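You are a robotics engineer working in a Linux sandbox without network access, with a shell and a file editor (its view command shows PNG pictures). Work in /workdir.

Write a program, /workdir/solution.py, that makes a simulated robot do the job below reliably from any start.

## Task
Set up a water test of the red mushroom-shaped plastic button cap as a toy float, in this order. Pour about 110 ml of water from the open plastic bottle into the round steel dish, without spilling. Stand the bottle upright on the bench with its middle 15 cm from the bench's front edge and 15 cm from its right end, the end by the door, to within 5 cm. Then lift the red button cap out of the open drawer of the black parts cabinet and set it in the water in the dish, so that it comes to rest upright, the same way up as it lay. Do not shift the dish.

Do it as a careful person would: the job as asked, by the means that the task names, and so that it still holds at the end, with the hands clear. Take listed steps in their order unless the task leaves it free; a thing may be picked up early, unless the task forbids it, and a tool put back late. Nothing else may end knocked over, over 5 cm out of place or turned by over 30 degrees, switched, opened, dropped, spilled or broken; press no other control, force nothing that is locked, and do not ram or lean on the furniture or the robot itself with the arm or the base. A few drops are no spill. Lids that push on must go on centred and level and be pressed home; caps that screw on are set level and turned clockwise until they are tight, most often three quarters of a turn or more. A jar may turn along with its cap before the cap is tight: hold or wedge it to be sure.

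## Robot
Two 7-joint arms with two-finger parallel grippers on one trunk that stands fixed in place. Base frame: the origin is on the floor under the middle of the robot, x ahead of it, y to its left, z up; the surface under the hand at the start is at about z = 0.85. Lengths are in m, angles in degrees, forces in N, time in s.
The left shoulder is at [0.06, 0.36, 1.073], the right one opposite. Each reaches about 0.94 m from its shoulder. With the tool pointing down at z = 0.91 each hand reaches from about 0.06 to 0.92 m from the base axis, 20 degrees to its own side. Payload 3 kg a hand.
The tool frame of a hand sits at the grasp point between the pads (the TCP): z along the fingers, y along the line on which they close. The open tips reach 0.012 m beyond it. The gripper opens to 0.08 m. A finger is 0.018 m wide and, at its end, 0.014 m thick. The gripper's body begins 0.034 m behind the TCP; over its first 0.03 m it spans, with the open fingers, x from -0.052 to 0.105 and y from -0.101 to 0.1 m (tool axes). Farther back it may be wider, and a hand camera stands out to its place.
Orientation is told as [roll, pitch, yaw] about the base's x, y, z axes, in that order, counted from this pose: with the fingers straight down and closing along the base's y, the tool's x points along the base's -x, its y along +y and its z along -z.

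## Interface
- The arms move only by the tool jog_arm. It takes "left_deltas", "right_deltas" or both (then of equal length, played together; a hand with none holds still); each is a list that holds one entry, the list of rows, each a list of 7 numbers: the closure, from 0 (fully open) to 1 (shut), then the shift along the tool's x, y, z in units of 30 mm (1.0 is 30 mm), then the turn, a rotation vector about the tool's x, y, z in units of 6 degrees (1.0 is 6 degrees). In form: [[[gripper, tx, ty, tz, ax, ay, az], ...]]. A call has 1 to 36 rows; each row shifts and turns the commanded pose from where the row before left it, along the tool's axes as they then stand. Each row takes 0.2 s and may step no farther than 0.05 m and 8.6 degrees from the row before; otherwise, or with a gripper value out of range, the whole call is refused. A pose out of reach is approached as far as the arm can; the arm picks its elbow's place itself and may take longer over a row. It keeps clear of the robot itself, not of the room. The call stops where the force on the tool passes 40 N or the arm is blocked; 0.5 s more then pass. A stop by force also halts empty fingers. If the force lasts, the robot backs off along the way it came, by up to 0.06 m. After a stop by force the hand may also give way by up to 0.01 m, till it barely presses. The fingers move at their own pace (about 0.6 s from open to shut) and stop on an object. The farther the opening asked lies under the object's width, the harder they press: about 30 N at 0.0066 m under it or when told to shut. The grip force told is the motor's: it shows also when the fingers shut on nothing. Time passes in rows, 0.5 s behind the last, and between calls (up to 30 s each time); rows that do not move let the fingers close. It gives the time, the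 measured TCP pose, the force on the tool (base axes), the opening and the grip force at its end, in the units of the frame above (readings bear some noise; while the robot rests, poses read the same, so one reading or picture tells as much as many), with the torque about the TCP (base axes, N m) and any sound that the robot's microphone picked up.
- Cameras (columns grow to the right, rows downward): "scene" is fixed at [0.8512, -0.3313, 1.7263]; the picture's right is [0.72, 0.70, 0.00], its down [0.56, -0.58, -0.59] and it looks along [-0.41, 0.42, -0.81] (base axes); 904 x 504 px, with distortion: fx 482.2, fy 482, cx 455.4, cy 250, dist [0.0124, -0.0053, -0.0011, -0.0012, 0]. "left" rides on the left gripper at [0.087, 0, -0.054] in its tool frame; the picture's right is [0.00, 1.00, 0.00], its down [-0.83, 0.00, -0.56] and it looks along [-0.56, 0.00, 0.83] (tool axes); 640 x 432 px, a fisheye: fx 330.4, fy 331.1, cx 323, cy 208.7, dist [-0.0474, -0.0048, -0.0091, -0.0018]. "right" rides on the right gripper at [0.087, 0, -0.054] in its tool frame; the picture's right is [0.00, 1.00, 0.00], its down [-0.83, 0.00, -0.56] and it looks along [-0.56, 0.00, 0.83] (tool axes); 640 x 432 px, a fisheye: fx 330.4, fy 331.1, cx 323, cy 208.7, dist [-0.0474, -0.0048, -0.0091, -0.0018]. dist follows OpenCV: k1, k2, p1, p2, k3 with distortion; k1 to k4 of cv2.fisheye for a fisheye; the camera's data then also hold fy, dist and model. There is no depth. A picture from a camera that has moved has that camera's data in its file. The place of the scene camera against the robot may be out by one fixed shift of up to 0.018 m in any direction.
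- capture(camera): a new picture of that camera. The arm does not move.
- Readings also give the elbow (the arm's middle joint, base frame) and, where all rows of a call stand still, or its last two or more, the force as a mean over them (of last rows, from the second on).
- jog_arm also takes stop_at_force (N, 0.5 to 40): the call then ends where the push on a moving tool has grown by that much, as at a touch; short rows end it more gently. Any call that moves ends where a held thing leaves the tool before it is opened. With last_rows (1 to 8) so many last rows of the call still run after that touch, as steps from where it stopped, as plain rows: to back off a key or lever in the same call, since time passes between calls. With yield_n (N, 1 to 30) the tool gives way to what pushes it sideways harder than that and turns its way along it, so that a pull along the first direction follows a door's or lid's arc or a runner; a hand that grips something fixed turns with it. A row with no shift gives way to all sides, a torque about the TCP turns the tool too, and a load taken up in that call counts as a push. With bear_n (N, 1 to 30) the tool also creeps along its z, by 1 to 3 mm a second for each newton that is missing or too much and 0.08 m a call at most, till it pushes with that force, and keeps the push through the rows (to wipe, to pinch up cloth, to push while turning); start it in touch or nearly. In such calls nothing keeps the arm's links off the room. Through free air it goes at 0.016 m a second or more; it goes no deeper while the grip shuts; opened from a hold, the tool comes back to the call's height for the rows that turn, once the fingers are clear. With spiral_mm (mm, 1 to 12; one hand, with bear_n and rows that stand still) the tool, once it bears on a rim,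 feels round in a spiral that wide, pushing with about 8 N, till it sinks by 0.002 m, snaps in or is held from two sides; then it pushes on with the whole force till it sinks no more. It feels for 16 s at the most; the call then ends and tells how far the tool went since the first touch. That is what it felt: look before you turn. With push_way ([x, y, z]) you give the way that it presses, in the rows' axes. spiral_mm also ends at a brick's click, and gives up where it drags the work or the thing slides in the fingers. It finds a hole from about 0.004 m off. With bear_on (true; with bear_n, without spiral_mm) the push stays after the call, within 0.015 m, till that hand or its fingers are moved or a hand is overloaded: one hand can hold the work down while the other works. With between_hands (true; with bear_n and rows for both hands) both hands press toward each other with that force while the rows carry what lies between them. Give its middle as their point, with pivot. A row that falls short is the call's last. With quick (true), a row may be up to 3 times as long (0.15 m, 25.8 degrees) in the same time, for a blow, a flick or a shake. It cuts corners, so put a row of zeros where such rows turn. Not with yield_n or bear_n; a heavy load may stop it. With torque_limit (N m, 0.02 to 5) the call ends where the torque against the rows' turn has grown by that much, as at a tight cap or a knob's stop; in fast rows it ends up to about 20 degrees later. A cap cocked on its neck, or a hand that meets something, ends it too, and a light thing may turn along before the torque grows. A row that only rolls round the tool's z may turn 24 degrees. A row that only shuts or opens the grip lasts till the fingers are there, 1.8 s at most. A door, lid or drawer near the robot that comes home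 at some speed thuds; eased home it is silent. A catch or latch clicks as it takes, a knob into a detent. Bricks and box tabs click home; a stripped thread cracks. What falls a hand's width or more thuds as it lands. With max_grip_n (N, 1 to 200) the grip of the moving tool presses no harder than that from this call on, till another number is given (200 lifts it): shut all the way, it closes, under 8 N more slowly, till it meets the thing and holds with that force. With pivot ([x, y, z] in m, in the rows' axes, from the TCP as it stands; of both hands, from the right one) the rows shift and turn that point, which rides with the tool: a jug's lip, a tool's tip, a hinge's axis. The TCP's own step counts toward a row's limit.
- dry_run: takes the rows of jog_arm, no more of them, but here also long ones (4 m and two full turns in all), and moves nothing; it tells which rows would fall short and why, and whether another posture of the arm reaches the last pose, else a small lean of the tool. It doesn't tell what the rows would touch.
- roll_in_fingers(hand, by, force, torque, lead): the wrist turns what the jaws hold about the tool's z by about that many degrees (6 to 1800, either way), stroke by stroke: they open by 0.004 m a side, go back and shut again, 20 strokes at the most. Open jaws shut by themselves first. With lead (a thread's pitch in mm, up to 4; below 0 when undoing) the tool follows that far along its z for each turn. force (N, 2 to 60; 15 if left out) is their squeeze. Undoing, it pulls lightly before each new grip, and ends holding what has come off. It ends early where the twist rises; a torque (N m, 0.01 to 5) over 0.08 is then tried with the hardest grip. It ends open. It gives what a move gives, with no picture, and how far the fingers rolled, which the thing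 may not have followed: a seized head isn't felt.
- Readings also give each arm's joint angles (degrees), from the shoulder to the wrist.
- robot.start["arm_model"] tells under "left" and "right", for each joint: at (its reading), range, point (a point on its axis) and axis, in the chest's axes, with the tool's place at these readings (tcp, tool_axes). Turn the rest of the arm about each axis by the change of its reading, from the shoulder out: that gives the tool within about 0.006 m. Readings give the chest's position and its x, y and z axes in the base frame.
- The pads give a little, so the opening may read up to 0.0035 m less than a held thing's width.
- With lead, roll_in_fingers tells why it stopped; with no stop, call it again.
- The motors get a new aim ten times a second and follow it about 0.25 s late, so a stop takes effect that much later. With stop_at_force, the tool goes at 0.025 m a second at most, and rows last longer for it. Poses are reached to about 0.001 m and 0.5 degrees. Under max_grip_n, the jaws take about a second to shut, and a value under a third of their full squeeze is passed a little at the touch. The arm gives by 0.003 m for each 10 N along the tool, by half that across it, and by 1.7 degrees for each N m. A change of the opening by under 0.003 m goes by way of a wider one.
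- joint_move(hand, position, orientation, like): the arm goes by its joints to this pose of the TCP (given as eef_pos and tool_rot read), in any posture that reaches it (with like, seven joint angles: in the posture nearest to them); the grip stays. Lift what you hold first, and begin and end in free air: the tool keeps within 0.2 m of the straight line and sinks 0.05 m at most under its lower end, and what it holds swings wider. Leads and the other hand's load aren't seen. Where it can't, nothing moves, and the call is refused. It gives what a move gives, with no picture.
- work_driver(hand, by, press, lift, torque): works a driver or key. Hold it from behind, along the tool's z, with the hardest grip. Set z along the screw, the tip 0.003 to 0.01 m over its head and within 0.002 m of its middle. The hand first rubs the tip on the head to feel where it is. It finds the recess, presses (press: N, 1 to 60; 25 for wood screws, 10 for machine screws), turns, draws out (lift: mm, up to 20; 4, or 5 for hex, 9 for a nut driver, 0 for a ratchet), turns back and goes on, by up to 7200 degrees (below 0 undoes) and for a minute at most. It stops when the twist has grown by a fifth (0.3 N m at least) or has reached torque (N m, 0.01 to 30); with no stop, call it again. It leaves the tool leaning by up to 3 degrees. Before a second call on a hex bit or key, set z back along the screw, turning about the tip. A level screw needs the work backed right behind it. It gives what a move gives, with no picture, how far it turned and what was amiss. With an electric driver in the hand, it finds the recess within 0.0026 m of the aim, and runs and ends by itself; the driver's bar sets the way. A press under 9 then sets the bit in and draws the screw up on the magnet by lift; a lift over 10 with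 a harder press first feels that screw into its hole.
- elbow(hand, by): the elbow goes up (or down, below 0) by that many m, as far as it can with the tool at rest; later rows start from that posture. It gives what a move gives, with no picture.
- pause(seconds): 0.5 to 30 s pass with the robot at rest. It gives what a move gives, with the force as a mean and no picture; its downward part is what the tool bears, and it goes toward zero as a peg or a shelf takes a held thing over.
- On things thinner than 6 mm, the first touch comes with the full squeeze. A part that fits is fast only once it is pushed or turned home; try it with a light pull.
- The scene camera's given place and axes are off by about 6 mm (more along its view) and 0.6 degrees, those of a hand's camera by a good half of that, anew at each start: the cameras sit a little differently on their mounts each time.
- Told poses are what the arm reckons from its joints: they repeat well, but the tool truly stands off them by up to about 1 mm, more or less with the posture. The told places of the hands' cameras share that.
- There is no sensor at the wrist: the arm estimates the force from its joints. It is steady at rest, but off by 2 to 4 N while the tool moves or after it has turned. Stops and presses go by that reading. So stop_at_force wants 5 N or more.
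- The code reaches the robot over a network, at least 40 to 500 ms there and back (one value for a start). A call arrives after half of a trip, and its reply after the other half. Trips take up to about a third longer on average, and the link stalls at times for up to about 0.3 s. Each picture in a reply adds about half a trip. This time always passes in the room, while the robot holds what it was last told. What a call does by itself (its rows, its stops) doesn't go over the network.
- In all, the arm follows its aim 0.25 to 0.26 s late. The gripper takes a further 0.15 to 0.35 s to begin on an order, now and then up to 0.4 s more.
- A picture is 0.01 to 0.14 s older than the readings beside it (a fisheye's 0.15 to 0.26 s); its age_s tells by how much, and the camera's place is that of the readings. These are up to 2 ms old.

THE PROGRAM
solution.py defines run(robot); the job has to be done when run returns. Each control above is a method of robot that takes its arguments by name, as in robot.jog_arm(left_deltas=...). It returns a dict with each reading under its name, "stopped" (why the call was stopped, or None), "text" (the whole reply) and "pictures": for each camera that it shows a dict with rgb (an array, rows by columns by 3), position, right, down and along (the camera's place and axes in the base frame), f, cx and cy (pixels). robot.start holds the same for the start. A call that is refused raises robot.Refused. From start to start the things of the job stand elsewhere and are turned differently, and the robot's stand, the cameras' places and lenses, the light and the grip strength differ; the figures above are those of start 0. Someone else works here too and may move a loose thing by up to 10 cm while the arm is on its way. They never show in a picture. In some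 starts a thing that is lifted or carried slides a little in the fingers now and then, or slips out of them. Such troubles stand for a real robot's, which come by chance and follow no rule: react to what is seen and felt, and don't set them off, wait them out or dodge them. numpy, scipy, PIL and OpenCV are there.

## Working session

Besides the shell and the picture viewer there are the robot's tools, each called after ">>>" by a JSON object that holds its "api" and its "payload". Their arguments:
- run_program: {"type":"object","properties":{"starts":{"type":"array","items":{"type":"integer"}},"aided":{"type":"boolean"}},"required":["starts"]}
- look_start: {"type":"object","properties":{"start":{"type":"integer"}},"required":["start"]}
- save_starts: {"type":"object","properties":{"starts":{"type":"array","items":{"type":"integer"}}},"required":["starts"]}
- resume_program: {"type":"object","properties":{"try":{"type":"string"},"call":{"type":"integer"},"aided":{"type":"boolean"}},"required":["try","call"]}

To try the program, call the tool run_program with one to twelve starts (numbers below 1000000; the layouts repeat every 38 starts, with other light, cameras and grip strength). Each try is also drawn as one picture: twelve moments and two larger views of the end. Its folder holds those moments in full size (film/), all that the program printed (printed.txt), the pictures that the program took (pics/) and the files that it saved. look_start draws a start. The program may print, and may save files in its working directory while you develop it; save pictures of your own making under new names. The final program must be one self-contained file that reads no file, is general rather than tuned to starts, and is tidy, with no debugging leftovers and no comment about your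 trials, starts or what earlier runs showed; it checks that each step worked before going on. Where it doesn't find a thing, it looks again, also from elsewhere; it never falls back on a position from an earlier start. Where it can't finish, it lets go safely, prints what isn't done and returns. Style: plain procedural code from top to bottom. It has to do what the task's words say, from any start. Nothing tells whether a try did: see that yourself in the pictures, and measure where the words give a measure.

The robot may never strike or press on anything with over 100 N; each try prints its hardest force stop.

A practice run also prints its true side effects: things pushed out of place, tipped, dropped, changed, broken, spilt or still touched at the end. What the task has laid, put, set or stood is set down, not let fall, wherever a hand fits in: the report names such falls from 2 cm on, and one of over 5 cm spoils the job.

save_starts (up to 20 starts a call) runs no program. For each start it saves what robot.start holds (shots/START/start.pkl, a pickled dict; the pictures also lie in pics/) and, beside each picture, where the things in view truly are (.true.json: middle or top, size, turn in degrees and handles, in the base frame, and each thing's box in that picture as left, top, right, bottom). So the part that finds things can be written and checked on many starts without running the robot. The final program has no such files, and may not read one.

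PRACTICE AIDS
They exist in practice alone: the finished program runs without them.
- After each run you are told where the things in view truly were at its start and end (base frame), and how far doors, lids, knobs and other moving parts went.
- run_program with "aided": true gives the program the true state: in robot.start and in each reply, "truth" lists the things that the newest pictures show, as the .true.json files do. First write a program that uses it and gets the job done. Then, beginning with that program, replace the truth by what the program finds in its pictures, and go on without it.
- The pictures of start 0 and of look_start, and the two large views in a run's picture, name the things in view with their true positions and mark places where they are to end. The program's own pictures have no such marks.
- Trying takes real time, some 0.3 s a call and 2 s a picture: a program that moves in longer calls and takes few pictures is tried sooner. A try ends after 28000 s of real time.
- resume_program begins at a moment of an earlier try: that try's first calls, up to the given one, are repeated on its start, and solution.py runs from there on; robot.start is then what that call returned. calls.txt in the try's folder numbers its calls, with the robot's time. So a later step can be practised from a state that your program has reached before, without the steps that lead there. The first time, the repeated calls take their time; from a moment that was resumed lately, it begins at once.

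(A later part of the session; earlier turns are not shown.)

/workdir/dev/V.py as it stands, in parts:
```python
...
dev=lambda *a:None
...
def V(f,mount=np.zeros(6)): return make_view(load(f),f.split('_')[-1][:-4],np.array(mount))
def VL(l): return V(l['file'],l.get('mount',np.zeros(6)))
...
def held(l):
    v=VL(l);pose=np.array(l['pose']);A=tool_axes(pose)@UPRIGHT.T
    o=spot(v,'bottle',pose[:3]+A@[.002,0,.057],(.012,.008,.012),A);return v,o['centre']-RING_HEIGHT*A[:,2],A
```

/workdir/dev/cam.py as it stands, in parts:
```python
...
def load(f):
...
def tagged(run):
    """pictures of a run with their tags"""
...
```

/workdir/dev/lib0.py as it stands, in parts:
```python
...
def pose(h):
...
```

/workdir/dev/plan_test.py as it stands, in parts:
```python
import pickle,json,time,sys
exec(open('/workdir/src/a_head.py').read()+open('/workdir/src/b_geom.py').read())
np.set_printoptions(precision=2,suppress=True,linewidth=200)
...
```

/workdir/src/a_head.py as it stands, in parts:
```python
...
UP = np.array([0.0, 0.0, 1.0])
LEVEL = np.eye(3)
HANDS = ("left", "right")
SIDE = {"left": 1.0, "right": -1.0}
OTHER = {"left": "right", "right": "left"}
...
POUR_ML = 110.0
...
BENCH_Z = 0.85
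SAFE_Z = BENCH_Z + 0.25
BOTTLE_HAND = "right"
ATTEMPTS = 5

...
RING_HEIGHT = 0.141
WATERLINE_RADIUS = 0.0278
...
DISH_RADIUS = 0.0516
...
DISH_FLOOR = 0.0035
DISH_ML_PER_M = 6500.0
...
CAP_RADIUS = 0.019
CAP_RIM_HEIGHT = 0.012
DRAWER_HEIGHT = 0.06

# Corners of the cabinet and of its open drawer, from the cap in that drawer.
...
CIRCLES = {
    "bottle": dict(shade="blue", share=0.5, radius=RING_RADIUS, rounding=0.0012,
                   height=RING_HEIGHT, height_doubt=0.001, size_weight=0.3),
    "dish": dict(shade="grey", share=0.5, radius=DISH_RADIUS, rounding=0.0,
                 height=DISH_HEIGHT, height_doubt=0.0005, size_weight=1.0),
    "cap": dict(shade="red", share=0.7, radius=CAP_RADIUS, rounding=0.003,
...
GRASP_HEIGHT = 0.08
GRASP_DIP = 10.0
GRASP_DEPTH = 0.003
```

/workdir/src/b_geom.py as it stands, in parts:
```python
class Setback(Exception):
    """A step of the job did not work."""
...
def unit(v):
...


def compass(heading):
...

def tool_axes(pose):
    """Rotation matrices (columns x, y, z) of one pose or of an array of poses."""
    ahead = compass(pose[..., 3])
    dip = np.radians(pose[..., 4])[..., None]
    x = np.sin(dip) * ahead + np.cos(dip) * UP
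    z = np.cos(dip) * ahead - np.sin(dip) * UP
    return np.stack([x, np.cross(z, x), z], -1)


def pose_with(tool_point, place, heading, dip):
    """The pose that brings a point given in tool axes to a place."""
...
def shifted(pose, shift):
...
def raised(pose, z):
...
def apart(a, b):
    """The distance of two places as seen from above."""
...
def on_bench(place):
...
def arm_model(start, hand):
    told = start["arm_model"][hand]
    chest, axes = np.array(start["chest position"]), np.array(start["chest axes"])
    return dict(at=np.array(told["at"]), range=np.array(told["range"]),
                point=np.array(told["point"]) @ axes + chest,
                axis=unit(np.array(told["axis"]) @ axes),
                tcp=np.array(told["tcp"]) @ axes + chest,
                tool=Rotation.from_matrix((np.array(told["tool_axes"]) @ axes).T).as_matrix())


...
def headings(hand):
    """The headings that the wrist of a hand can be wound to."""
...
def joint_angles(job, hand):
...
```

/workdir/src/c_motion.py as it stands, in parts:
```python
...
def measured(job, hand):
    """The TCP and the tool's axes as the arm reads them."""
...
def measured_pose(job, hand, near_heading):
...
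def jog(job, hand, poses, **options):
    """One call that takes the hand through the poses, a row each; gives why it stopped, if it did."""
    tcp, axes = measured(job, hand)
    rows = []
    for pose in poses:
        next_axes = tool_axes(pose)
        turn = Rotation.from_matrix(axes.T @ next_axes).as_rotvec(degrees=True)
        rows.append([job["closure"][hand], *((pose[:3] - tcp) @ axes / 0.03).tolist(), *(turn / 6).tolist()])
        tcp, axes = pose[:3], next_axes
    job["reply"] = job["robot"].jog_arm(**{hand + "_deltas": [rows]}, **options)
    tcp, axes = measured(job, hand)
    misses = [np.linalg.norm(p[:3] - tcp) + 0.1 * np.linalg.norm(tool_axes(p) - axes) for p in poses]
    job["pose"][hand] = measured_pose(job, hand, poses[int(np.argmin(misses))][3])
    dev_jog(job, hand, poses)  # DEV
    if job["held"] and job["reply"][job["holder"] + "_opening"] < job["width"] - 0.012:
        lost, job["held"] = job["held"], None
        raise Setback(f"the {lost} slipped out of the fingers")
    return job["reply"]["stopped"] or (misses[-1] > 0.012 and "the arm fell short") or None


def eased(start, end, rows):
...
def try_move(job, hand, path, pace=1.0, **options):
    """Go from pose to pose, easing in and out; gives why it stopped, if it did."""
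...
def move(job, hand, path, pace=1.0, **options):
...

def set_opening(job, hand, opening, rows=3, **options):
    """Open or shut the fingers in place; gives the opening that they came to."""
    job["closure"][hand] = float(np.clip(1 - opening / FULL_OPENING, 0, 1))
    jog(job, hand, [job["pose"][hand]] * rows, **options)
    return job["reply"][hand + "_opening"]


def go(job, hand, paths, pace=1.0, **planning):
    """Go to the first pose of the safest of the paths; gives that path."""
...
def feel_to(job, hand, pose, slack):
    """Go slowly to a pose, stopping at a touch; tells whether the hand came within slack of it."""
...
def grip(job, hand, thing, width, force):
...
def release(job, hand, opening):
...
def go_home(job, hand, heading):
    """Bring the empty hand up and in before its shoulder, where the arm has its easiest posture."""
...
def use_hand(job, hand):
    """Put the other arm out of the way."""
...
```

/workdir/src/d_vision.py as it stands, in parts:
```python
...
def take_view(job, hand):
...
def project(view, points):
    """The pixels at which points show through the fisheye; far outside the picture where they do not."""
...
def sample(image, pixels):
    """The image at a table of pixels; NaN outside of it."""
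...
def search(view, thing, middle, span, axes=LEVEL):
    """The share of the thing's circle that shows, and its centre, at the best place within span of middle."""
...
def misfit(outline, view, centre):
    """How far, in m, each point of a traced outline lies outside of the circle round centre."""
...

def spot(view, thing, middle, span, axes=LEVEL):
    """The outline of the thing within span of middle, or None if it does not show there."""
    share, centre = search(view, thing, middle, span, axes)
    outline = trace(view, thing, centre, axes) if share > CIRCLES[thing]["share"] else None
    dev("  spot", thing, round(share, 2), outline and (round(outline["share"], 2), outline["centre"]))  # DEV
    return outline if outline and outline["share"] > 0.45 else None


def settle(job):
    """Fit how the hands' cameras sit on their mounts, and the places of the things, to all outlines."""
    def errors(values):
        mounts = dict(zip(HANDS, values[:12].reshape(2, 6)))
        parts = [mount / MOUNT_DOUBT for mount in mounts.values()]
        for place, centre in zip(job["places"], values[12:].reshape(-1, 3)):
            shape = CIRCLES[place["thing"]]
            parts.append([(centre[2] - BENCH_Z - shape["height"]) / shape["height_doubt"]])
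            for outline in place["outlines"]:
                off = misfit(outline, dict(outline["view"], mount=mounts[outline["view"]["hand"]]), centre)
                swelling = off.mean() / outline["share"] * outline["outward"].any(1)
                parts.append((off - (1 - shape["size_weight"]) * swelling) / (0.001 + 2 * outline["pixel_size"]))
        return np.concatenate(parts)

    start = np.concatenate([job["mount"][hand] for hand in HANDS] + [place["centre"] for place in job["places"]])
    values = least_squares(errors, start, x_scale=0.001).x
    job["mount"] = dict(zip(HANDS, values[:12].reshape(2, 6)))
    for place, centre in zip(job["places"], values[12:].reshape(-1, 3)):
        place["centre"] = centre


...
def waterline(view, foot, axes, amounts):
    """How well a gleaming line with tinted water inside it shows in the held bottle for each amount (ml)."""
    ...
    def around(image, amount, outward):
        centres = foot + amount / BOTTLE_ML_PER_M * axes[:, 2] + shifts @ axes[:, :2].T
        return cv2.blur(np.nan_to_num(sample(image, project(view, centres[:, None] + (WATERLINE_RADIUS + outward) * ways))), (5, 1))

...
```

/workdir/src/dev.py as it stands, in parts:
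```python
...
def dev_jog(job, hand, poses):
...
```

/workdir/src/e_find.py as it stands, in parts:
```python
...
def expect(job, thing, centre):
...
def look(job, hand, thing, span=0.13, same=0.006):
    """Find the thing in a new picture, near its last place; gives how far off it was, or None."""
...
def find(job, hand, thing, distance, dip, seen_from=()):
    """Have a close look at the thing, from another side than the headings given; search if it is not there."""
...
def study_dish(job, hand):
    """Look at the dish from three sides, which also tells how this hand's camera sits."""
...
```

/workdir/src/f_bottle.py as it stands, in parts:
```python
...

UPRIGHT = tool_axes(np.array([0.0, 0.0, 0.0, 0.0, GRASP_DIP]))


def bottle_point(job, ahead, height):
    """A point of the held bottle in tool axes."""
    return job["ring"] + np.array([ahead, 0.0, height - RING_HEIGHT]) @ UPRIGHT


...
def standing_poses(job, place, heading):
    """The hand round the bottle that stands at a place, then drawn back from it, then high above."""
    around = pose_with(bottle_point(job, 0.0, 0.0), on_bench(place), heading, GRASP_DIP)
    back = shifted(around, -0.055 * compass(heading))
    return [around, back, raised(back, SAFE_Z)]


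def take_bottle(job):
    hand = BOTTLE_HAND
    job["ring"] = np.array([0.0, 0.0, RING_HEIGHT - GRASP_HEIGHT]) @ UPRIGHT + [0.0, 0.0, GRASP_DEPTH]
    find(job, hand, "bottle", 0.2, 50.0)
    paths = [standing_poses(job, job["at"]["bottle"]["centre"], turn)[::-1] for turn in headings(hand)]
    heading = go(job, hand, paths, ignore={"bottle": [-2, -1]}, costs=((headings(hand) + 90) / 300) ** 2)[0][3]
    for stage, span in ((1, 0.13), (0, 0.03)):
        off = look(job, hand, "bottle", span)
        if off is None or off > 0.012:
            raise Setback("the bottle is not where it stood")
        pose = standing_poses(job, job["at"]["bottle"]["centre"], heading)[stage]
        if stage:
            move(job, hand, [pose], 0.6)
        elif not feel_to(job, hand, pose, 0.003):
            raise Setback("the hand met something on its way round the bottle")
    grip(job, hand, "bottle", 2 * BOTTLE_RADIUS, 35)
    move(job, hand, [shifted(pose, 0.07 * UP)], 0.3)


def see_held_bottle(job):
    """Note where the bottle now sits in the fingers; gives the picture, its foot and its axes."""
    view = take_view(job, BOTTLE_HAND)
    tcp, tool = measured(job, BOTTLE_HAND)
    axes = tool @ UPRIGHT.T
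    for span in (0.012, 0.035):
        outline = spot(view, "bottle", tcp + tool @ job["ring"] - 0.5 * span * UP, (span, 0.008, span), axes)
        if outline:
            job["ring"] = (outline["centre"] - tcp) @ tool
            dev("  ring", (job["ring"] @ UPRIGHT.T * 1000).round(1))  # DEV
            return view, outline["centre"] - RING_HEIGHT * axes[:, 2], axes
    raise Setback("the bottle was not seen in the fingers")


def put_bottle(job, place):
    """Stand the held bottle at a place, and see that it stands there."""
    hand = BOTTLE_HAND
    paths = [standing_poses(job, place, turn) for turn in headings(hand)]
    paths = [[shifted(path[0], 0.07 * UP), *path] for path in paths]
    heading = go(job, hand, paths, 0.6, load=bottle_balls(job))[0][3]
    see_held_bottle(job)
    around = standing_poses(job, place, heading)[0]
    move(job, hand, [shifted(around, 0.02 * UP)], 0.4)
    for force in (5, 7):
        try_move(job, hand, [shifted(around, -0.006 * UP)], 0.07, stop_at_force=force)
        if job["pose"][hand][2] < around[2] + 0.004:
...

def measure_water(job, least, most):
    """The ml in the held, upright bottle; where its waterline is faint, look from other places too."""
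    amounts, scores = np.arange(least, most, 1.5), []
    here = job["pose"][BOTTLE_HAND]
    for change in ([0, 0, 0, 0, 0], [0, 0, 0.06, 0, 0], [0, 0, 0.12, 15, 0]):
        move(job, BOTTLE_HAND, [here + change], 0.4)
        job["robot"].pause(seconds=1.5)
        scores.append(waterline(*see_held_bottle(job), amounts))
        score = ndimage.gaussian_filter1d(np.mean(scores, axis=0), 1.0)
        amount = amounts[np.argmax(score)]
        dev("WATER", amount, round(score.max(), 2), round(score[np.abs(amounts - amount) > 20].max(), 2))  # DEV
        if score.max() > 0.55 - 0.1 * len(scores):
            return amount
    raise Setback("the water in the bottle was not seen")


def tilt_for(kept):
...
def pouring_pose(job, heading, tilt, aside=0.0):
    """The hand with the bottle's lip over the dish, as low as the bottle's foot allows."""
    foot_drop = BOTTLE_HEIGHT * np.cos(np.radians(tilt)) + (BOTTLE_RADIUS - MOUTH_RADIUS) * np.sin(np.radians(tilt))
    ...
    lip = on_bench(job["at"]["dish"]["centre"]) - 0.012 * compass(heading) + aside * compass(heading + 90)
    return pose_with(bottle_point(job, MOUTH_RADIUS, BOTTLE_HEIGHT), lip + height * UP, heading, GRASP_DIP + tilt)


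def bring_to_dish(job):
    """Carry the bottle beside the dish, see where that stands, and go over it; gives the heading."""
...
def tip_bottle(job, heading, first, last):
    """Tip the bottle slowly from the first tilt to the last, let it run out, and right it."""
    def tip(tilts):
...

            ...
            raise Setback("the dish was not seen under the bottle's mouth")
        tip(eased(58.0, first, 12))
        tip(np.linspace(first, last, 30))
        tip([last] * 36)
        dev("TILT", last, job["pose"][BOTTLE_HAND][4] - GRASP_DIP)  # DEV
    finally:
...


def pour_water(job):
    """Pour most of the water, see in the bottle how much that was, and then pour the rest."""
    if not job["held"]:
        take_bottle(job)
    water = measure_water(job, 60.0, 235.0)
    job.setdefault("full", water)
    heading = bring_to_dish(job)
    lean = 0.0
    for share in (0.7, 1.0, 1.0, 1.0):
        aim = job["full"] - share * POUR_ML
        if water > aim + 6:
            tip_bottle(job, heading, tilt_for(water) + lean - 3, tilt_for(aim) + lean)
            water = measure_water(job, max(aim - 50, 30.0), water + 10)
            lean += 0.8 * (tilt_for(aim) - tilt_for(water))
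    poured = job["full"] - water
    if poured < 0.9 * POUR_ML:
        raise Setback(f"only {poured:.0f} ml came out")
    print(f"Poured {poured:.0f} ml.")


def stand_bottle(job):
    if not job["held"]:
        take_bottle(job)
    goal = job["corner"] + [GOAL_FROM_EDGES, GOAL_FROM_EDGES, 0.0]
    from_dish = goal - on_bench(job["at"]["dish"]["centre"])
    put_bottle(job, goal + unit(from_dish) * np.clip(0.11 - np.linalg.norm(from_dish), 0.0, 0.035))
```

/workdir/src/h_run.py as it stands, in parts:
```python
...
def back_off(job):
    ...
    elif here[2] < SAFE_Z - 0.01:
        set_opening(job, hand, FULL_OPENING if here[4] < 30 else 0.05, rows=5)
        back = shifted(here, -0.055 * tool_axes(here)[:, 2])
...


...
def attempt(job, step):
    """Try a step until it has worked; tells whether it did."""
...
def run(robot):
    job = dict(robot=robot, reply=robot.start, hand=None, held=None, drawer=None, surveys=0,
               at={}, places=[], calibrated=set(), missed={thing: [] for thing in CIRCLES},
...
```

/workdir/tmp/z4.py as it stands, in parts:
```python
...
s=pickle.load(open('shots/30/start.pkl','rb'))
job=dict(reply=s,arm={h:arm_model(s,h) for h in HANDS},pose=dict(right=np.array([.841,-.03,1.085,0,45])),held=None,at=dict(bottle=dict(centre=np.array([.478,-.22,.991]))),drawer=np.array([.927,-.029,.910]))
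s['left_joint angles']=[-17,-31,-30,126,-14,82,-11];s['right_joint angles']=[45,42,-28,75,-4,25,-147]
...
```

View /workdir/tmp/m.png

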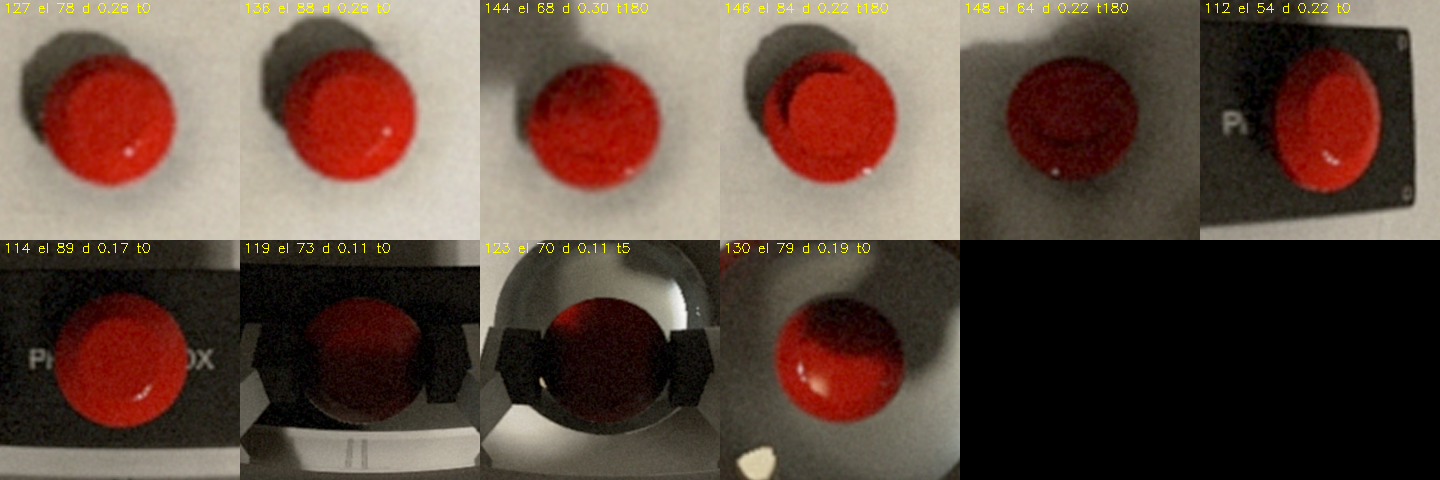

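```bash
cd /workdir && cp -r src src_v010 && python3 - <<'E'
import re
def sub(f,a,b,n=1):
    s=open('src/'+f).read(); assert s.count(a)>=1,(f,a); open('src/'+f,'w').write(s.replace(a,b) if n==0 else s.replace(a,b,n))
def func(f,name,new):
    s=open('src/'+f).read(); m=re.search(r'^def '+name+r'\(.*?(?=^\n\n|\Z)',s,re.S|re.M); assert m,name
    open('src/'+f,'w').write(s[:m.start()]+new.strip('\n')+'\n'+s[m.end():])
open('dev/ed.py','w').write('''import re
def sub(f,a,b,n=1):
    s=open('/workdir/src/'+f).read(); assert s.count(a)>=1,(f,a); open('/workdir/src/'+f,'w').write(s.replace(a,b) if n==0 else s.replace(a,b,n))
def func(f,name,new):
    s=open('/workdir/src/'+f).read(); m=re.search(r'^def '+name+r'\\(.*?(?=^\\n\\n|\\Z)',s,re.S|re.M); assert m,name
    open('/workdir/src/'+f,'w').write(s[:m.start()]+new.strip('\\n')+'\\n'+s[m.end():])
''')
func('d_vision.py','trace','''
def trace(view, thing, centre, axes, sway):
    """Fit the thing's circle to the edges near it; gives the outline, with its centre and its pitch.

    The circle may be pitched about the second of the axes by some sway degrees.
    """
    shape, guess, doubt = CIRCLES[thing], np.r_[centre, 0.0], np.array([0.01, 0.01, 0.01, sway])
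    circle = (shape["radius"] - shape["rounding"]) * compass(np.arange(0.0, 360.0, 4.0))
    pixel_size = np.linalg.norm(centre + circle @ axes.T - view["place"], axis=1) / view["focal"][0]
    scatter = 0.5 * pixel_size + 0.0001

    def placed(outline, change):
        *place, pitch = guess + change * doubt
        return dict(outline, centre=np.array(place), pitch=pitch, rim=circle @ (axes @ pitched(pitch)).T)

    def errors(outline):
        return misfit(outline, view, outline["centre"]) / scatter

    change = np.zeros(4)
    outline = placed(dict(view=view, pixel_size=pixel_size), change)
    for reach in 1 + np.array([0.003, 0.0015, 0.001]) / pixel_size.mean():
        pixels = project(view, outline["centre"] + outline["rim"])
        outward = unit((np.roll(pixels, -1, 0) - np.roll(pixels, 1, 0))[:, ::-1] * [-1, 1] + 1e-9)
        steps, step = np.linspace(-reach, reach, 81, retstep=True)
        across = steps + (shape["rounding"] / pixel_size)[:, None]
        profile = sample(view[shape["shade"]], pixels[:, None] + across[..., None] * outward[:, None])
        fall = -ndimage.gaussian_filter(profile, (0.6, 0.6 / step), (0, 1), mode=("wrap", "nearest")) / step
        fall = np.nan_to_num(np.abs(fall) if thing == "dish" else fall)
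        best = fall.argmax(1)
        clear = (fall.max(1) > 0.008) & (best > 2) & (best < len(steps) - 3)
        outline.update(pixels=pixels + steps[best, None] * outward, outward=outward * clear[:, None])
        change = least_squares(lambda c: np.r_[errors(placed(outline, c)), c], change, loss="cauchy", x_scale=0.1).x
        outline = placed(outline, change)
    fits = clear & (np.abs(errors(outline)) < 2)
    return dict(outline, outward=outward * fits[:, None], share=fits.mean())
''')
sub('d_vision.py','def spot(view, thing, middle, span, axes=LEVEL):','def spot(view, thing, middle, span, axes=LEVEL, sway=0.0):')
sub('d_vision.py','trace(view, thing, centre, axes) if','trace(view, thing, centre, axes, sway) if')
sub('d_vision.py','''        return cv2.blur(np.nan_to_num(sample(image, project(view, centres[:, None] + (WATERLINE_RADIUS + outward) * ways))), (5, 1))''',
'''        pixels = project(view, centres[:, None] + (WATERLINE_RADIUS + outward) * ways)
        return cv2.blur(np.nan_to_num(sample(image, pixels)), (5, 1))''')
sub('d_vision.py','''def settle(job):''','''def in_drawer(job, centre):
    return job["drawer"] is None or apart(centre, job["drawer"]) < 0.05


def resting_z(job, thing, centre):
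    """How high the circle of a thing lies that rests at a place."""
    return BENCH_Z + (CAP_RIM_HEIGHT if thing == "cap" and not in_drawer(job, centre) else CIRCLES[thing]["height"])


def settle(job):''')
sub('d_vision.py','''(centre[2] - BENCH_Z - shape["height"]) / shape["height_doubt"]''','''(centre[2] - resting_z(job, place["thing"], place["centre"])) / shape["height_doubt"]''')
sub('b_geom.py','''def tool_axes(pose):''','''def pitched(angle):
    return Rotation.from_euler("y", angle, degrees=True).as_matrix()


def tool_axes(pose):''')
sub('c_motion.py','''        lost, job["held"] = job["held"], None
''','''        lost, job["held"] = job["held"], None
        expect(job, lost, np.r_[tcp[:2], resting_z(job, lost, tcp)])
''')
# bottle
sub('f_bottle.py','''UPRIGHT = tool_axes(np.array([0.0, 0.0, 0.0, 0.0, GRASP_DIP]))


''','''def bottle_axes(upright):
    """The axes of the held bottle in those of the tool, from the dip at which it is upright."""
    return tool_axes(np.array([0.0, 0.0, 0.0, 0.0, upright])).T


''')
sub('f_bottle.py','''job["ring"] + np.array([ahead, 0.0, height - RING_HEIGHT]) @ UPRIGHT''','''job["ring"] + bottle_axes(job["upright"]) @ [ahead, 0.0, height - RING_HEIGHT]''')
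sub('f_bottle.py','on_bench(place), heading, GRASP_DIP)','on_bench(place), heading, job["upright"])')
sub('f_bottle.py','''    job["ring"] = np.array([0.0, 0.0, RING_HEIGHT - GRASP_HEIGHT]) @ UPRIGHT + [0.0, 0.0, GRASP_DEPTH]
''','''    job["upright"] = GRASP_DIP
    job["ring"] = bottle_axes(GRASP_DIP)[:, 2] * (RING_HEIGHT - GRASP_HEIGHT) + [0.0, 0.0, GRASP_DEPTH]
''')
func('f_bottle.py','see_held_bottle','''
def see_held_bottle(job):
    """Note how the bottle now sits in the fingers; gives the picture, its foot and its axes."""
    view = take_view(job, BOTTLE_HAND)
    tcp, tool = measured(job, BOTTLE_HAND)
    for span, turned in ((0.012, 0.0), (0.035, 0.0), (0.035, 15.0), (0.035, -15.0), (0.035, 30.0)):
        outline = spot(view, "bottle", tcp + tool @ job["ring"] - 0.5 * span * UP, (span, 0.008, span),
                       tool @ bottle_axes(job["upright"] + turned), sway=10.0)
        if outline and outline["share"] > 0.65:
            if abs(turned - outline["pitch"]) > 1.3:
                job["upright"] += turned - outline["pitch"]
            job["ring"], axes = (outline["centre"] - tcp) @ tool, tool @ bottle_axes(job["upright"])
            dev("  ring", (job["ring"] @ bottle_axes(job["upright"]) * 1000).round(1), round(turned - outline["pitch"], 1), round(job["upright"], 1))  # DEV
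            return view, outline["centre"] - RING_HEIGHT * axes[:, 2], axes
    raise Setback("the bottle was not seen in the fingers")


def bottle_tilt(job):
    return job["pose"][BOTTLE_HAND][4] - job["upright"]


def well_held(job):
    beyond_pads, _, ring_over_pads = job["ring"] @ bottle_axes(job["upright"])
    return beyond_pads < 0.008 and ring_over_pads > 0.045 and -6 < job["upright"] - GRASP_DIP < 12
''')
func('f_bottle.py','measure_water','''
def measure_water(job):
    """The ml in the held, upright bottle; where its waterline is faint, look from other places too."""
    amounts, scores = np.arange(*job["water"], 1.5), []
    here = job["pose"][BOTTLE_HAND]
    for rise, turn in ((0.0, 0.0), (0.01, 0.0), (0.04, -15.0), (0.08, 15.0)):
        move(job, BOTTLE_HAND, [np.r_[here[:3] + rise * UP, here[3] + turn, job["upright"]]], 0.4)
        job["robot"].pause(seconds=1.5)
        sight = see_held_bottle(job)
        if abs(bottle_tilt(job)) > 1.2:
            continue
        scores.append(waterline(*sight, amounts))
        score = ndimage.gaussian_filter1d(np.mean(scores, axis=0), 1.0)
        amount = amounts[np.argmax(score)]
        dev("WATER", amount, round(score.max(), 2), round(score[np.abs(amounts - amount) > 20].max(), 2))  # DEV
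        if score.max() > 0.52 - 0.07 * len(scores):
            return amount
    raise Setback("the water in the bottle was not seen")
''')
sub('f_bottle.py','heading, GRASP_DIP + tilt)','heading, job["upright"] + tilt)')
sub('f_bottle.py','tip(eased(58.0, first, 12))','tip(eased(bottle_tilt(job), first, 14))')
sub('f_bottle.py','job["pose"][BOTTLE_HAND][4] - GRASP_DIP','bottle_tilt(job)',0)
func('f_bottle.py','pour_water','''
def pour_water(job):
    """Pour most of the water, see in the bottle how much that was, and then pour the rest."""
    if not job["held"]:
        take_bottle(job)
    water = measure_water(job)
    job.setdefault("full", water)
    heading = bring_to_dish(job)
    extra = 0.0
    for share in (0.7, 1.0, 1.0, 1.0):
        aim, upright = job["full"] - share * POUR_ML, job["upright"]
        if water < aim + 6:
            continue
        if not well_held(job):
            put_bottle(job, job["at"]["bottle"]["centre"])
            raise Setback("the bottle slid in the fingers and needs a new grip")
        job["water"] = (max(aim - 50, 30.0), water + 10)
        tip_bottle(job, heading, tilt_for(water) + extra - 3, tilt_for(aim) + extra)
        water = measure_water(job)
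        if job["upright"] == upright:
            extra += np.clip(0.8 * (tilt_for(aim) - tilt_for(water)), -2.0, 1.5)
    poured = job["full"] - water
    if poured < 0.9 * POUR_ML:
        raise Setback(f"only {poured:.0f} ml came out")
    print(f"Poured {poured:.0f} ml.")
''')
sub('h_run.py','drawer=None, surveys=0,','drawer=None, surveys=0, water=(60.0, 235.0),')
E
sed -i "s/A=tool_axes(pose)@UPRIGHT.T/A=tool_axes(pose)@bottle_axes(10.)/" dev/V.py
cat > tmp/l2.py <<'E'
exec(open('/workdir/dev/V.py').read())
for r in sys.argv[1:]:
    out=[]
    for l in tagged(r):
        if 'see_held' not in l['tag']: continue
        v=VL(l);pose=np.array(l['pose']);T=tool_axes(pose);res=[]
        for d0 in (10,-2,22):
            A=T@bottle_axes(float(d0))
            o=spot(v,'bottle',pose[:3]+T@bottle_axes(10.)@[.002,0,.057],(.012,.008,.012),A,10.)
            res.append('%.1f(%.2f)'%(d0-o['pitch']-10,o['share']) if o else None)
        print(r[-8:],round(pose[4]-10),l['truth']['bottle'][3],*res)
E
python3 tmp/l2.py runs/010_start72 runs/009_start14; python3 - <<'E'
import json,numpy as np
L=json.load(open('/workdir/layouts.json'))
for k in ('bottle','dish','cap'):
    a=np.array([v[k] for v in L.values()]);c=np.array([v['cap'] for v in L.values()]);print(k,a.min(0),a.max(0),(a-c).min(0).round(3),(a-c).max(0).round(3))
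E
```

```text
_start72 0 0 0.5(1.00) None 0.8(1.00)
_start72 58 55 3.4(1.00) 3.3(1.00) 3.6(1.00)
_start72 0 8 7.5(1.00) None 7.8(1.00)
_start72 0 8 7.6(1.00) None 7.8(1.00)
_start72 0 8 7.7(1.00) -11.4(0.64) 8.0(1.00)
_start72 58 50 7.8(1.00) None 8.0(1.00)
_start72 0 7 7.5(0.98) None 7.7(0.98)
_start72 0 8 7.7(0.99) None 8.0(0.99)
_start72 0 8 7.7(0.99) -11.6(0.66) 8.0(0.99)
_start72 0 8 7.8(0.98) None 8.0(0.99)
_start72 0 8 7.8(0.98) None 8.0(0.98)
_start72 0 8 8.5(0.98) None 8.8(0.98)
_start14 0 0 0.0(0.98) -0.8(1.00) 0.3(0.98)
_start14 58 58 0.2(1.00) -9.8(0.66) 0.4(1.00)
_start14 0 0 0.1(1.00) -0.6(0.99) 0.5(0.99)
_start14 58 58 0.4(1.00) None 0.6(1.00)
_start14 0 0 0.1(1.00) -0.6(1.00) 0.5(1.00)
_start14 0 0 0.3(0.97) -0.1(0.97) 0.5(0.98)
bottle [ 0.282 -0.352] [0.773 0.116] [-0.556 -0.283] [-0.104  0.123]
dish [ 0.283 -0.094] [0.565 0.373] [-0.538 -0.073] [-0.349  0.352]
cap [ 0.777 -0.079] [0.927 0.121] [0. 0.] [0. 0.]
```

```bash
cd /workdir && cat tmp/z4.py | head -30; cat > src/g_cap.py <<'E'


# ---------------------------------------------------------------- the cap

def ready_hand(job, hand):
    use_hand(job, hand)
    if hand not in job["calibrated"]:
        study_dish(job, hand)


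def cap_in_dish(job):
    return apart(job["at"]["cap"]["centre"], job["at"]["dish"]["centre"]) < DISH_RADIUS - 0.012


def take_from_drawer(job, hand):
    """Reach in under the cabinet's front, as steeply as the arm can, and bring the cap out."""
    cap, side = job["at"]["cap"]["centre"], SIDE[hand]
    if "cap_dip" not in job:
        job["drawer"] = cap
    paths, costs = [], []
    for dip, depth in ((50, 0.002), (46, 0.003), (42, 0.005), (38, 0.006)):
        for turn in (0.0, 5.0, 10.0, 20.0):
            grasp = pose_with([-0.002, 0.0, depth], cap, -side * turn, dip)
            above = shifted(grasp, 0.055 * UP - 0.025 * compass(grasp[3]))
            paths.append([shifted(above, [-0.01, 0.13 * side, 0.01]), above, grasp])
            costs.append((50 - dip) / 10 + turn / 60)
    beside, above, grasp = go(job, hand, paths, ignore={"drawer": [-1], "cabinet": [-1]}, costs=costs, enough=0.4)
    for pose in (beside, above):
        move(job, hand, [pose], 0.6)
        off = look(job, hand, "cap", 0.05, same=0.012)
    if off is None or np.linalg.norm(job["at"]["cap"]["centre"] - cap) > 0.015:
        raise Setback("the cap is not where it lay")
    job["cap_point"], job["cap_dip"] = (cap - grasp[:3]) @ tool_axes(grasp), grasp[4]
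    grasp = shifted(grasp, job["at"]["cap"]["centre"] - cap)
    lifted = shifted(grasp, 0.033 * UP - 0.006 * compass(grasp[3]))
    move(job, hand, [lifted], 0.4)
    if not feel_to(job, hand, grasp, 0.004):
        raise Setback("the hand met something on its way to the cap")
    grip(job, hand, "cap", 2 * CAP_RADIUS, 25)
    take_view(job, hand)  # DEV
    move(job, hand, [lifted], 0.2)
    move(job, hand, [shifted(lifted, -0.12 * compass(grasp[3]))], 0.4)


def turn_cap_over(job, hand):
    """Pass the cap, held by its stem, to the other hand, which takes it by its head."""
    other, side = OTHER[hand], SIDE[hand]
    places = [np.array([x, 0.06, SAFE_Z]) for x in (0.45, 0.52, 0.6)]
    offer = go(job, hand, [[np.r_[place, side * turn, 0.0]] for place in places for turn in (-90, 270)], 0.6)[0]
    roll = -90.0 * np.sign(joint_angles(job, hand)[6] - job["arm"][hand]["range"][6].mean())
    screw(job, hand, roll, 0.0)
    try:
        set_opening(job, other, 0.06)
        paths = [[pose_with([0.0, 0.0, gap], offer[:3], side * turn, 0.0) for gap in (0.07, 0.021)]
                 for turn in (90, -270)]
        if not feel_to(job, other, go(job, other, paths, enough=0.3)[1], 0.004):
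            raise Setback("the other hand did not get round the cap")
        grip(job, other, "cap", 2 * CAP_RADIUS, 25)
        job["closure"][hand] = 0.0
        screw(job, hand, 0.0, 0.0)
    finally:
        screw(job, hand, 0.0, -0.08)
        screw(job, hand, -roll, 0.0)
        job["hand"] = OTHER[job["holder"]]
        use_hand(job, job["holder"])


def take_from_bench(job, hand):
    """Pick up the fallen cap; a pinch near its top tells by the width which way up it lies."""
    def reach(height):
        if not feel_to(job, hand, np.r_[job["at"]["cap"]["centre"][:2], BENCH_Z + height, above[3:]], 0.002):
            raise Setback("the hand met something on its way to the cap")

    cap, turns = on_bench(job["at"]["cap"]["centre"]), headings(hand)
    costs = sum(np.abs(compass(turns + 90) @ unit(on_bench(near) - cap)) * (apart(near, cap) < 0.13)
                for near in (job["at"]["dish"]["centre"], job["drawer"]))
    paths = [[np.r_[cap + height * UP, turn, 90.0] for height in (0.1, CAP_RIM_HEIGHT)] for turn in turns]
    above = go(job, hand, paths, ignore={"dish": [-1], "drawer": [-1]}, costs=costs)[0]
    off = look(job, hand, "cap", 0.05, same=0.012)
    if off is None or off > 0.012:
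        raise Setback("the cap is not where it lay")
    job["cap_point"], job["cap_dip"] = np.array([0.0, 0.0, 0.003]), 90.0
    reach(STEM_GRASP_HEIGHT)
    upside_down = set_opening(job, hand, 0.0, rows=8, max_grip_n=15) < 2 * STEM_RADIUS + 0.005
    if not upside_down:
        set_opening(job, hand, CAP_OPENING)
        reach(CAP_RIM_HEIGHT + 0.003)
    grip(job, hand, "cap", 2 * (STEM_RADIUS if upside_down else CAP_RADIUS), 25)
    move(job, hand, [raised(job["pose"][hand], CARRY_Z)], 0.3)


def take_cap(job):
    hand = "left" if job["at"]["cap"]["centre"][1] > 0 else "right"
    ready_hand(job, hand)
    go_home(job, hand, 0.0)
    set_opening(job, hand, CAP_OPENING)
    find(job, hand, "cap", 0.28, 45.0)
    if in_drawer(job, job["at"]["cap"]["centre"]):
        take_from_drawer(job, hand)
    elif not cap_in_dish(job):
        take_from_bench(job, hand)


def floating_pose(job, heading):
    """The hand with the held cap just as deep in the water as it floats."""
    surface = DISH_FLOOR + POUR_ML / DISH_ML_PER_M
    place = on_bench(job["at"]["dish"]["centre"]) + (surface + 0.003) * UP + 0.005 * compass(heading)
    return pose_with(job["cap_point"], place, heading, max(job["cap_dip"], min(job["cap_dip"] + 8, 55.0)))


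def lower_cap(job):
    """Carry the cap low over the bench to the dish, and set it in the water."""
    hand = job["holder"]
    ready_hand(job, hand)
    paths = []
    for turn in headings(hand):
        low = floating_pose(job, turn)
        over = raised(low, CARRY_Z)
        paths.append([shifted(over, -0.05 * compass(turn)), over, low, raised(low, SAFE_Z)])
    heading = go(job, hand, paths, 0.6, ignore={"dish": [-3, -2, -1]}, enough=0.5)[0][3]
    off = look(job, hand, "dish")
    if off is None:
        find(job, hand, "dish", 0.27, 56.0)
    if off is None or off > 0.015:
        raise Setback("the dish is not where it stood")
    low = floating_pose(job, heading)
    move(job, hand, [shifted(low, 0.035 * UP)], 0.3)
    if not feel_to(job, hand, low, 0.008):
        raise Setback("the hand met something on its way into the dish")
    release(job, hand, CAP_OPENING)
    expect(job, "cap", low[:3])
    move(job, hand, [shifted(low, 0.08 * UP)], 0.15)
    job["robot"].pause(seconds=3)
    if look(job, hand, "cap", 0.04) is None or not cap_in_dish(job):
        raise Setback("the cap was not seen lying level in the dish")


def float_cap(job):
    if not job["held"]:
        take_cap(job)
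    if job["held"] and job["width"] < CAP_RADIUS + STEM_RADIUS:
        turn_cap_over(job, job["holder"])
    if job["held"]:
        lower_cap(job)
    move(job, job["hand"], [raised(job["pose"][job["hand"]], SAFE_Z)])


def put_cap_aside(job):
    """Set the held cap on the bench before the drawer."""
    hand = job["holder"]
    places = [on_bench(job["drawer"]) + [-0.18, aside, 0.02] for aside in (-0.1, 0.0, 0.1)]
    lows = [pose_with(job["cap_point"], place, turn, job["cap_dip"]) for place in places for turn in headings(hand)]
    above, low = go(job, hand, [[raised(low, CARRY_Z), low] for low in lows], 0.6)
    try_move(job, hand, [shifted(low, -0.008 * UP)], 0.1, stop_at_force=6)
    release(job, hand, CAP_OPENING)
    move(job, hand, [above], 0.3)
E
python3 - <<'E'
import sys;sys.path.insert(0,'/workdir/dev')
from ed import *
sub('a_head.py','''CAP_RIM_HEIGHT = 0.012
''','''CAP_RIM_HEIGHT = 0.012
STEM_RADIUS = 0.011
''')
sub('a_head.py','''SAFE_Z = BENCH_Z + 0.25
''','''SAFE_Z = BENCH_Z + 0.25
CARRY_Z = BENCH_Z + 0.07
''')
sub('a_head.py','''GRASP_DEPTH = 0.003
''','''GRASP_DEPTH = 0.003

# How the cap is taken: an opening that fits the drawer and the dish, and the TCP's height for an upturned stem.
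CAP_OPENING = 0.047
STEM_GRASP_HEIGHT = 0.025
''')
sub('c_motion.py','''def set_opening(''','''def screw(job, hand, roll, advance):
    """Roll the hand about its fingers, and move it along them."""
    row = [job["closure"][hand], 0.0, 0.0, advance / 0.03 / 15, 0.0, 0.0, float(roll) / 6 / 15]
    job["reply"] = job["robot"].jog_arm(**{hand + "_deltas": [[row] * 15]})
    job["pose"][hand][:3] = measured(job, hand)[0]
    dev_jog(job, hand, [job["pose"][hand]])  # DEV
    if job["reply"]["stopped"]:
        raise Setback(f"the {hand} arm was stopped ({job['reply']['stopped']})")


def set_opening(''')
sub('h_run.py','''        put_bottle(job, job["at"]["bottle"]["centre"])
''','''        put_bottle(job, job["at"]["bottle"]["centre"])
    elif job["held"] == "cap":
        put_cap_aside(job)
''')
sub('h_run.py','else 0.05, rows=5','else CAP_OPENING, rows=5')
func('f_bottle.py','see_held_bottle','''
def see_held_bottle(job):
    """Note how the bottle now sits in the fingers; gives the picture, its foot and its axes."""
    view = take_view(job, BOTTLE_HAND)
    tcp, tool = measured(job, BOTTLE_HAND)
    ring = dict(share=0.0)
    for span, turned in ((0.012, 0.0), (0.035, 0.0), (0.035, 14.0), (0.035, 28.0), (0.035, -14.0)):
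        outline = spot(view, "bottle", tcp + tool @ job["ring"] - 0.5 * span * UP, (span, 0.008, span),
                       tool @ bottle_axes(job["upright"] + turned), sway=10.0)
        if outline and outline["share"] > ring["share"]:
            ring = dict(outline, turned=turned - outline["pitch"])
        if ring["share"] > 0.85:
            break
    if ring["share"] < 0.6:
        raise Setback("the bottle was not seen in the fingers")
    if abs(ring["turned"]) > 1.3:
        job["upright"] += ring["turned"]
    job["ring"], axes = (ring["centre"] - tcp) @ tool, tool @ bottle_axes(job["upright"])
    dev("  ring", (job["ring"] @ bottle_axes(job["upright"]) * 1000).round(1), round(ring["turned"], 1), round(job["upright"], 1))  # DEV
    return view, ring["centre"] - RING_HEIGHT * axes[:, 2], axes
''')
E
cat > tmp/x2.py <<'E'


import pickle as _p
_START = _p.loads(%r)


def run(robot):
    job = dict(robot=robot, reply=robot.start, hand="left", held=None, drawer=np.array([.827, .021, .91]), surveys=1,
               at={}, places=[], calibrated=set(), missed={thing: [] for thing in CIRCLES}, cap_dip=50, corner=np.array([.23, -.32, .85]),
               arm={hand: arm_model(_START, hand) for hand in HANDS},
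               closure=dict(left=0.4, right=0.0), mount=dict.fromkeys(HANDS, np.zeros(6)))
    job["pose"] = {hand: measured_pose(job, hand, 0 if hand == "left" else -180) for hand in HANDS}
    expect(job, "bottle", np.array([.377, -.171, .991])); expect(job, "dish", np.array([.318, .057, .8847])); expect(job, "cap", np.array([.62, .15, .862]))
    print(attempt(job, float_cap))
E
python3 - <<'E'
import pickle
s=pickle.load(open('/workdir/shots/14/start.pkl','rb'))
import json
d={k:s[k] for k in ('arm_model','chest position','chest axes')}
t=open('/workdir/tmp/x2.py').read().replace('import pickle as _p\n_START = _p.loads(%r)','_START = '+repr(json.loads(json.dumps(d,default=lambda a:a.tolist()))))
open('/workdir/tmp/x2.py','w').write(t)
m=d['arm_model']['left'];print(m['range'],m['axis'][6],m['tool_axes'])
E
./mk tmp/x2.py; grep -n capture runs/011_start14/calls.txt | tail -5
```

```text
import sys;sys.path.insert(0,'/workdir/dev')
from V import *
import pickle
np.set_printoptions(precision=3)
s=pickle.load(open('shots/30/start.pkl','rb'))
job=dict(reply=s,arm={h:arm_model(s,h) for h in HANDS},pose=dict(right=np.array([.841,-.03,1.085,0,45])),held=None,at=dict(bottle=dict(centre=np.array([.478,-.22,.991]))),drawer=np.array([.927,-.029,.910]))
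s['left_joint angles']=[-17,-31,-30,126,-14,82,-11];s['right_joint angles']=[45,42,-28,75,-4,25,-147]
cap=job['drawer'];side=-1;arm=job['arm']['right']
for dip, depth in ((42, 0.006), (38, 0.007)):
  for turn in (10.0, 20.0):
    grasp = pose_with([-0.002, 0.0, depth], cap, -side * turn, dip)
    above = shifted(grasp, 0.055 * UP - 0.025 * compass(grasp[3]))
    path=[shifted(above, [-0.01, 0.13 * side, 0.01]), above, grasp]
    print(dip,turn,rate_paths(job,'right',[path],(),{"drawer": [-1], "cabinet": [-1]}))
    q=joint_angles(job,'right')[None];here=job['pose']['right']
    for p in path:
        for t in np.linspace(0,1,31): q,m,fr=step_joints(arm,q,(here+t*(p-here))[None])
        print('   ',q[0].round(),m*1000,fr,clearance(job,'right',q,np.zeros((0,4)),['drawer']));here=p
[[-164.0, 164.0], [-99.0, 99.0], [-164.0, 164.0], [6.0, 174.0], [-164.0, 164.0], [-33.0, 179.0], [-209.0, 119.0]] [0.0011, 0.0015, 1.0] [[-1.0, 0.0005, 0.0011], [0.0005, 1.0, -0.0015], [-0.0011, -0.0015, -1.0]]
1154 solution.py
98:98 253.8 s capture
106:106 269.2 s capture
113:113 283.5 s capture
115:115 285.8 s capture
117:117 289.5 s capture
```

```bash
cd /workdir && sed -i 's/roll = -90.0 \* np.sign/roll = 90.0 * np.sign/' src/g_cap.py && ./mk tmp/x2.py
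```

```text
1154 solution.py
```

>>> {"api": "resume_program", "payload": {"try": "011_start14", "call": 115, "aided": true}}

```text
start 14: the program ran to its end; ended at 404 s after 40 calls; force stops 0; side effects: mushroom button cap was let fall 4 cm into its place; picture: runs/012_start14/film.png
truly, at the start (base frame, m): distilled water bottle middle [0.401, -0.232, 0.929], turned 98.0 degrees; parts dish middle [0.318, 0.057, 0.867], turned 137.0 degrees; mushroom button cap middle [0.827, 0.021, 0.907], turned -90.0 degrees; breadboard middle [0.919, 0.17, 1.068], turned -90.0 degrees; thick tied wire coil middle [0.921, 0.048, 1.069], turned -60.0 degrees; angle bracket middle [0.929, 0.109, 1.063], turned -108.0 degrees; relay middle [0.91, -0.02, 1.11], turned -90.0 degrees; bolts drawer middle [0.969, 0.111, 1.157], slid to 0.0 (shut 0.0, open 0.118); battery box middle [0.924, 0.029, 1.013], turned -91.0 degrees; fifth-lowest-row sixth-from-left drawer middle [0.969, 0.111, 1.112], slid to 0.0 (shut 0.0, open 0.118); wide printed plate middle [0.933, 0.14, 1.0], turned -90.0 degrees; nuts drawer middle [0.969, 0.051, 1.157], slid to 0.0 (shut 0.0, open 0.118); project box middle [0.827, 0.021, 0.886], turned -90.0 degrees; short socket strip middle [0.938, 0.143, 1.005], turned -104.0 degrees; fifth-lowest-row fifth-from-left drawer middle [0.969, 0.17, 1.112], slid to 0.0 (shut 0.0, open 0.118); fifth-lowest-row seventh-from-left drawer middle [0.969, 0.051, 1.112], slid to 0.0 (shut 0.0, open 0.118)
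truly, at the end (base frame, m): distilled water bottle middle [0.377, -0.171, 0.929], turned 15.0 degrees; parts dish middle [0.318, 0.057, 0.867], turned 137.0 degrees; bench front strip top [0.36, 0.65, 0.85], turned -90.0 degrees; mushroom button cap middle [0.633, 0.151, 0.859], turned -109.0 degrees; project box middle [0.827, 0.021, 0.886], turned -90.0 degrees; bottom-row far-right drawer middle [0.853, 0.021, 0.889], slid to 0.115 (shut 0.0, open 0.118); lid middle [0.55, -0.18, 0.858], turned -90.0 degrees; thick tied wire coil middle [0.921, 0.048, 1.069], turned -60.0 degrees; angle bracket middle [0.929, 0.109, 1.063], turned -108.0 degrees; breadboard middle [0.919, 0.17, 1.068], turned -90.0 degrees; small motor middle [0.884, 0.007, 0.881], turned -10.0 degrees; battery box middle [0.924, 0.029, 1.013], turned -91.0 degrees; control knob middle [0.917, 0.154, 0.956], turned -76.0 degrees; relay middle [0.91, -0.02, 1.11], turned -90.0 degrees; wide printed plate middle [0.933, 0.14, 1.0], turned -90.0 degrees; control knob middle [0.93, 0.118, 0.956], turned -90.0 degrees
truly, parts that move: bolts drawer slides from 0 (shut) to 118 (open) mm: 0 at the start, 0 to 0 on the way, 0 at the end; fifth-lowest-row sixth-from-left drawer slides from 0 (shut) to 118 (open) mm: 0 at the start, 0 to 0 on the way, 0 at the end; nuts drawer slides from 0 (shut) to 118 (open) mm: 0 at the start, 0 to 0 on the way, 0 at the end; fifth-lowest-row fifth-from-left drawer slides from 0 (shut) to 118 (open) mm: 0 at the start, 0 to 0 on the way, 0 at the end; fifth-lowest-row seventh-from-left drawer slides from 0 (shut) to 118 (open) mm: 0 at the start, 0 to 0 on the way, 0 at the end; bottom-row far-right drawer slides from 0 (shut) to 118 (open) mm: 115 at the start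, 115 to 115 on the way, 115 at the end; second-lowest-row far-right drawer slides from 0 (shut) to 118 (open) mm: 0 at the start, 0 to 0 on the way, 0 at the end; third-lowest-row far-right drawer slides from 0 (shut) to 118 (open) mm: 0 at the start, 0 to 0 on the way, 0 at the end
Setback: the left arm has no safe way to go.
Setback: the left arm has no safe way to go.
Setback: the left arm has no safe way to go.
Setback: the left arm has no safe way to go.
Setback: the left arm has no safe way to go.
False
```

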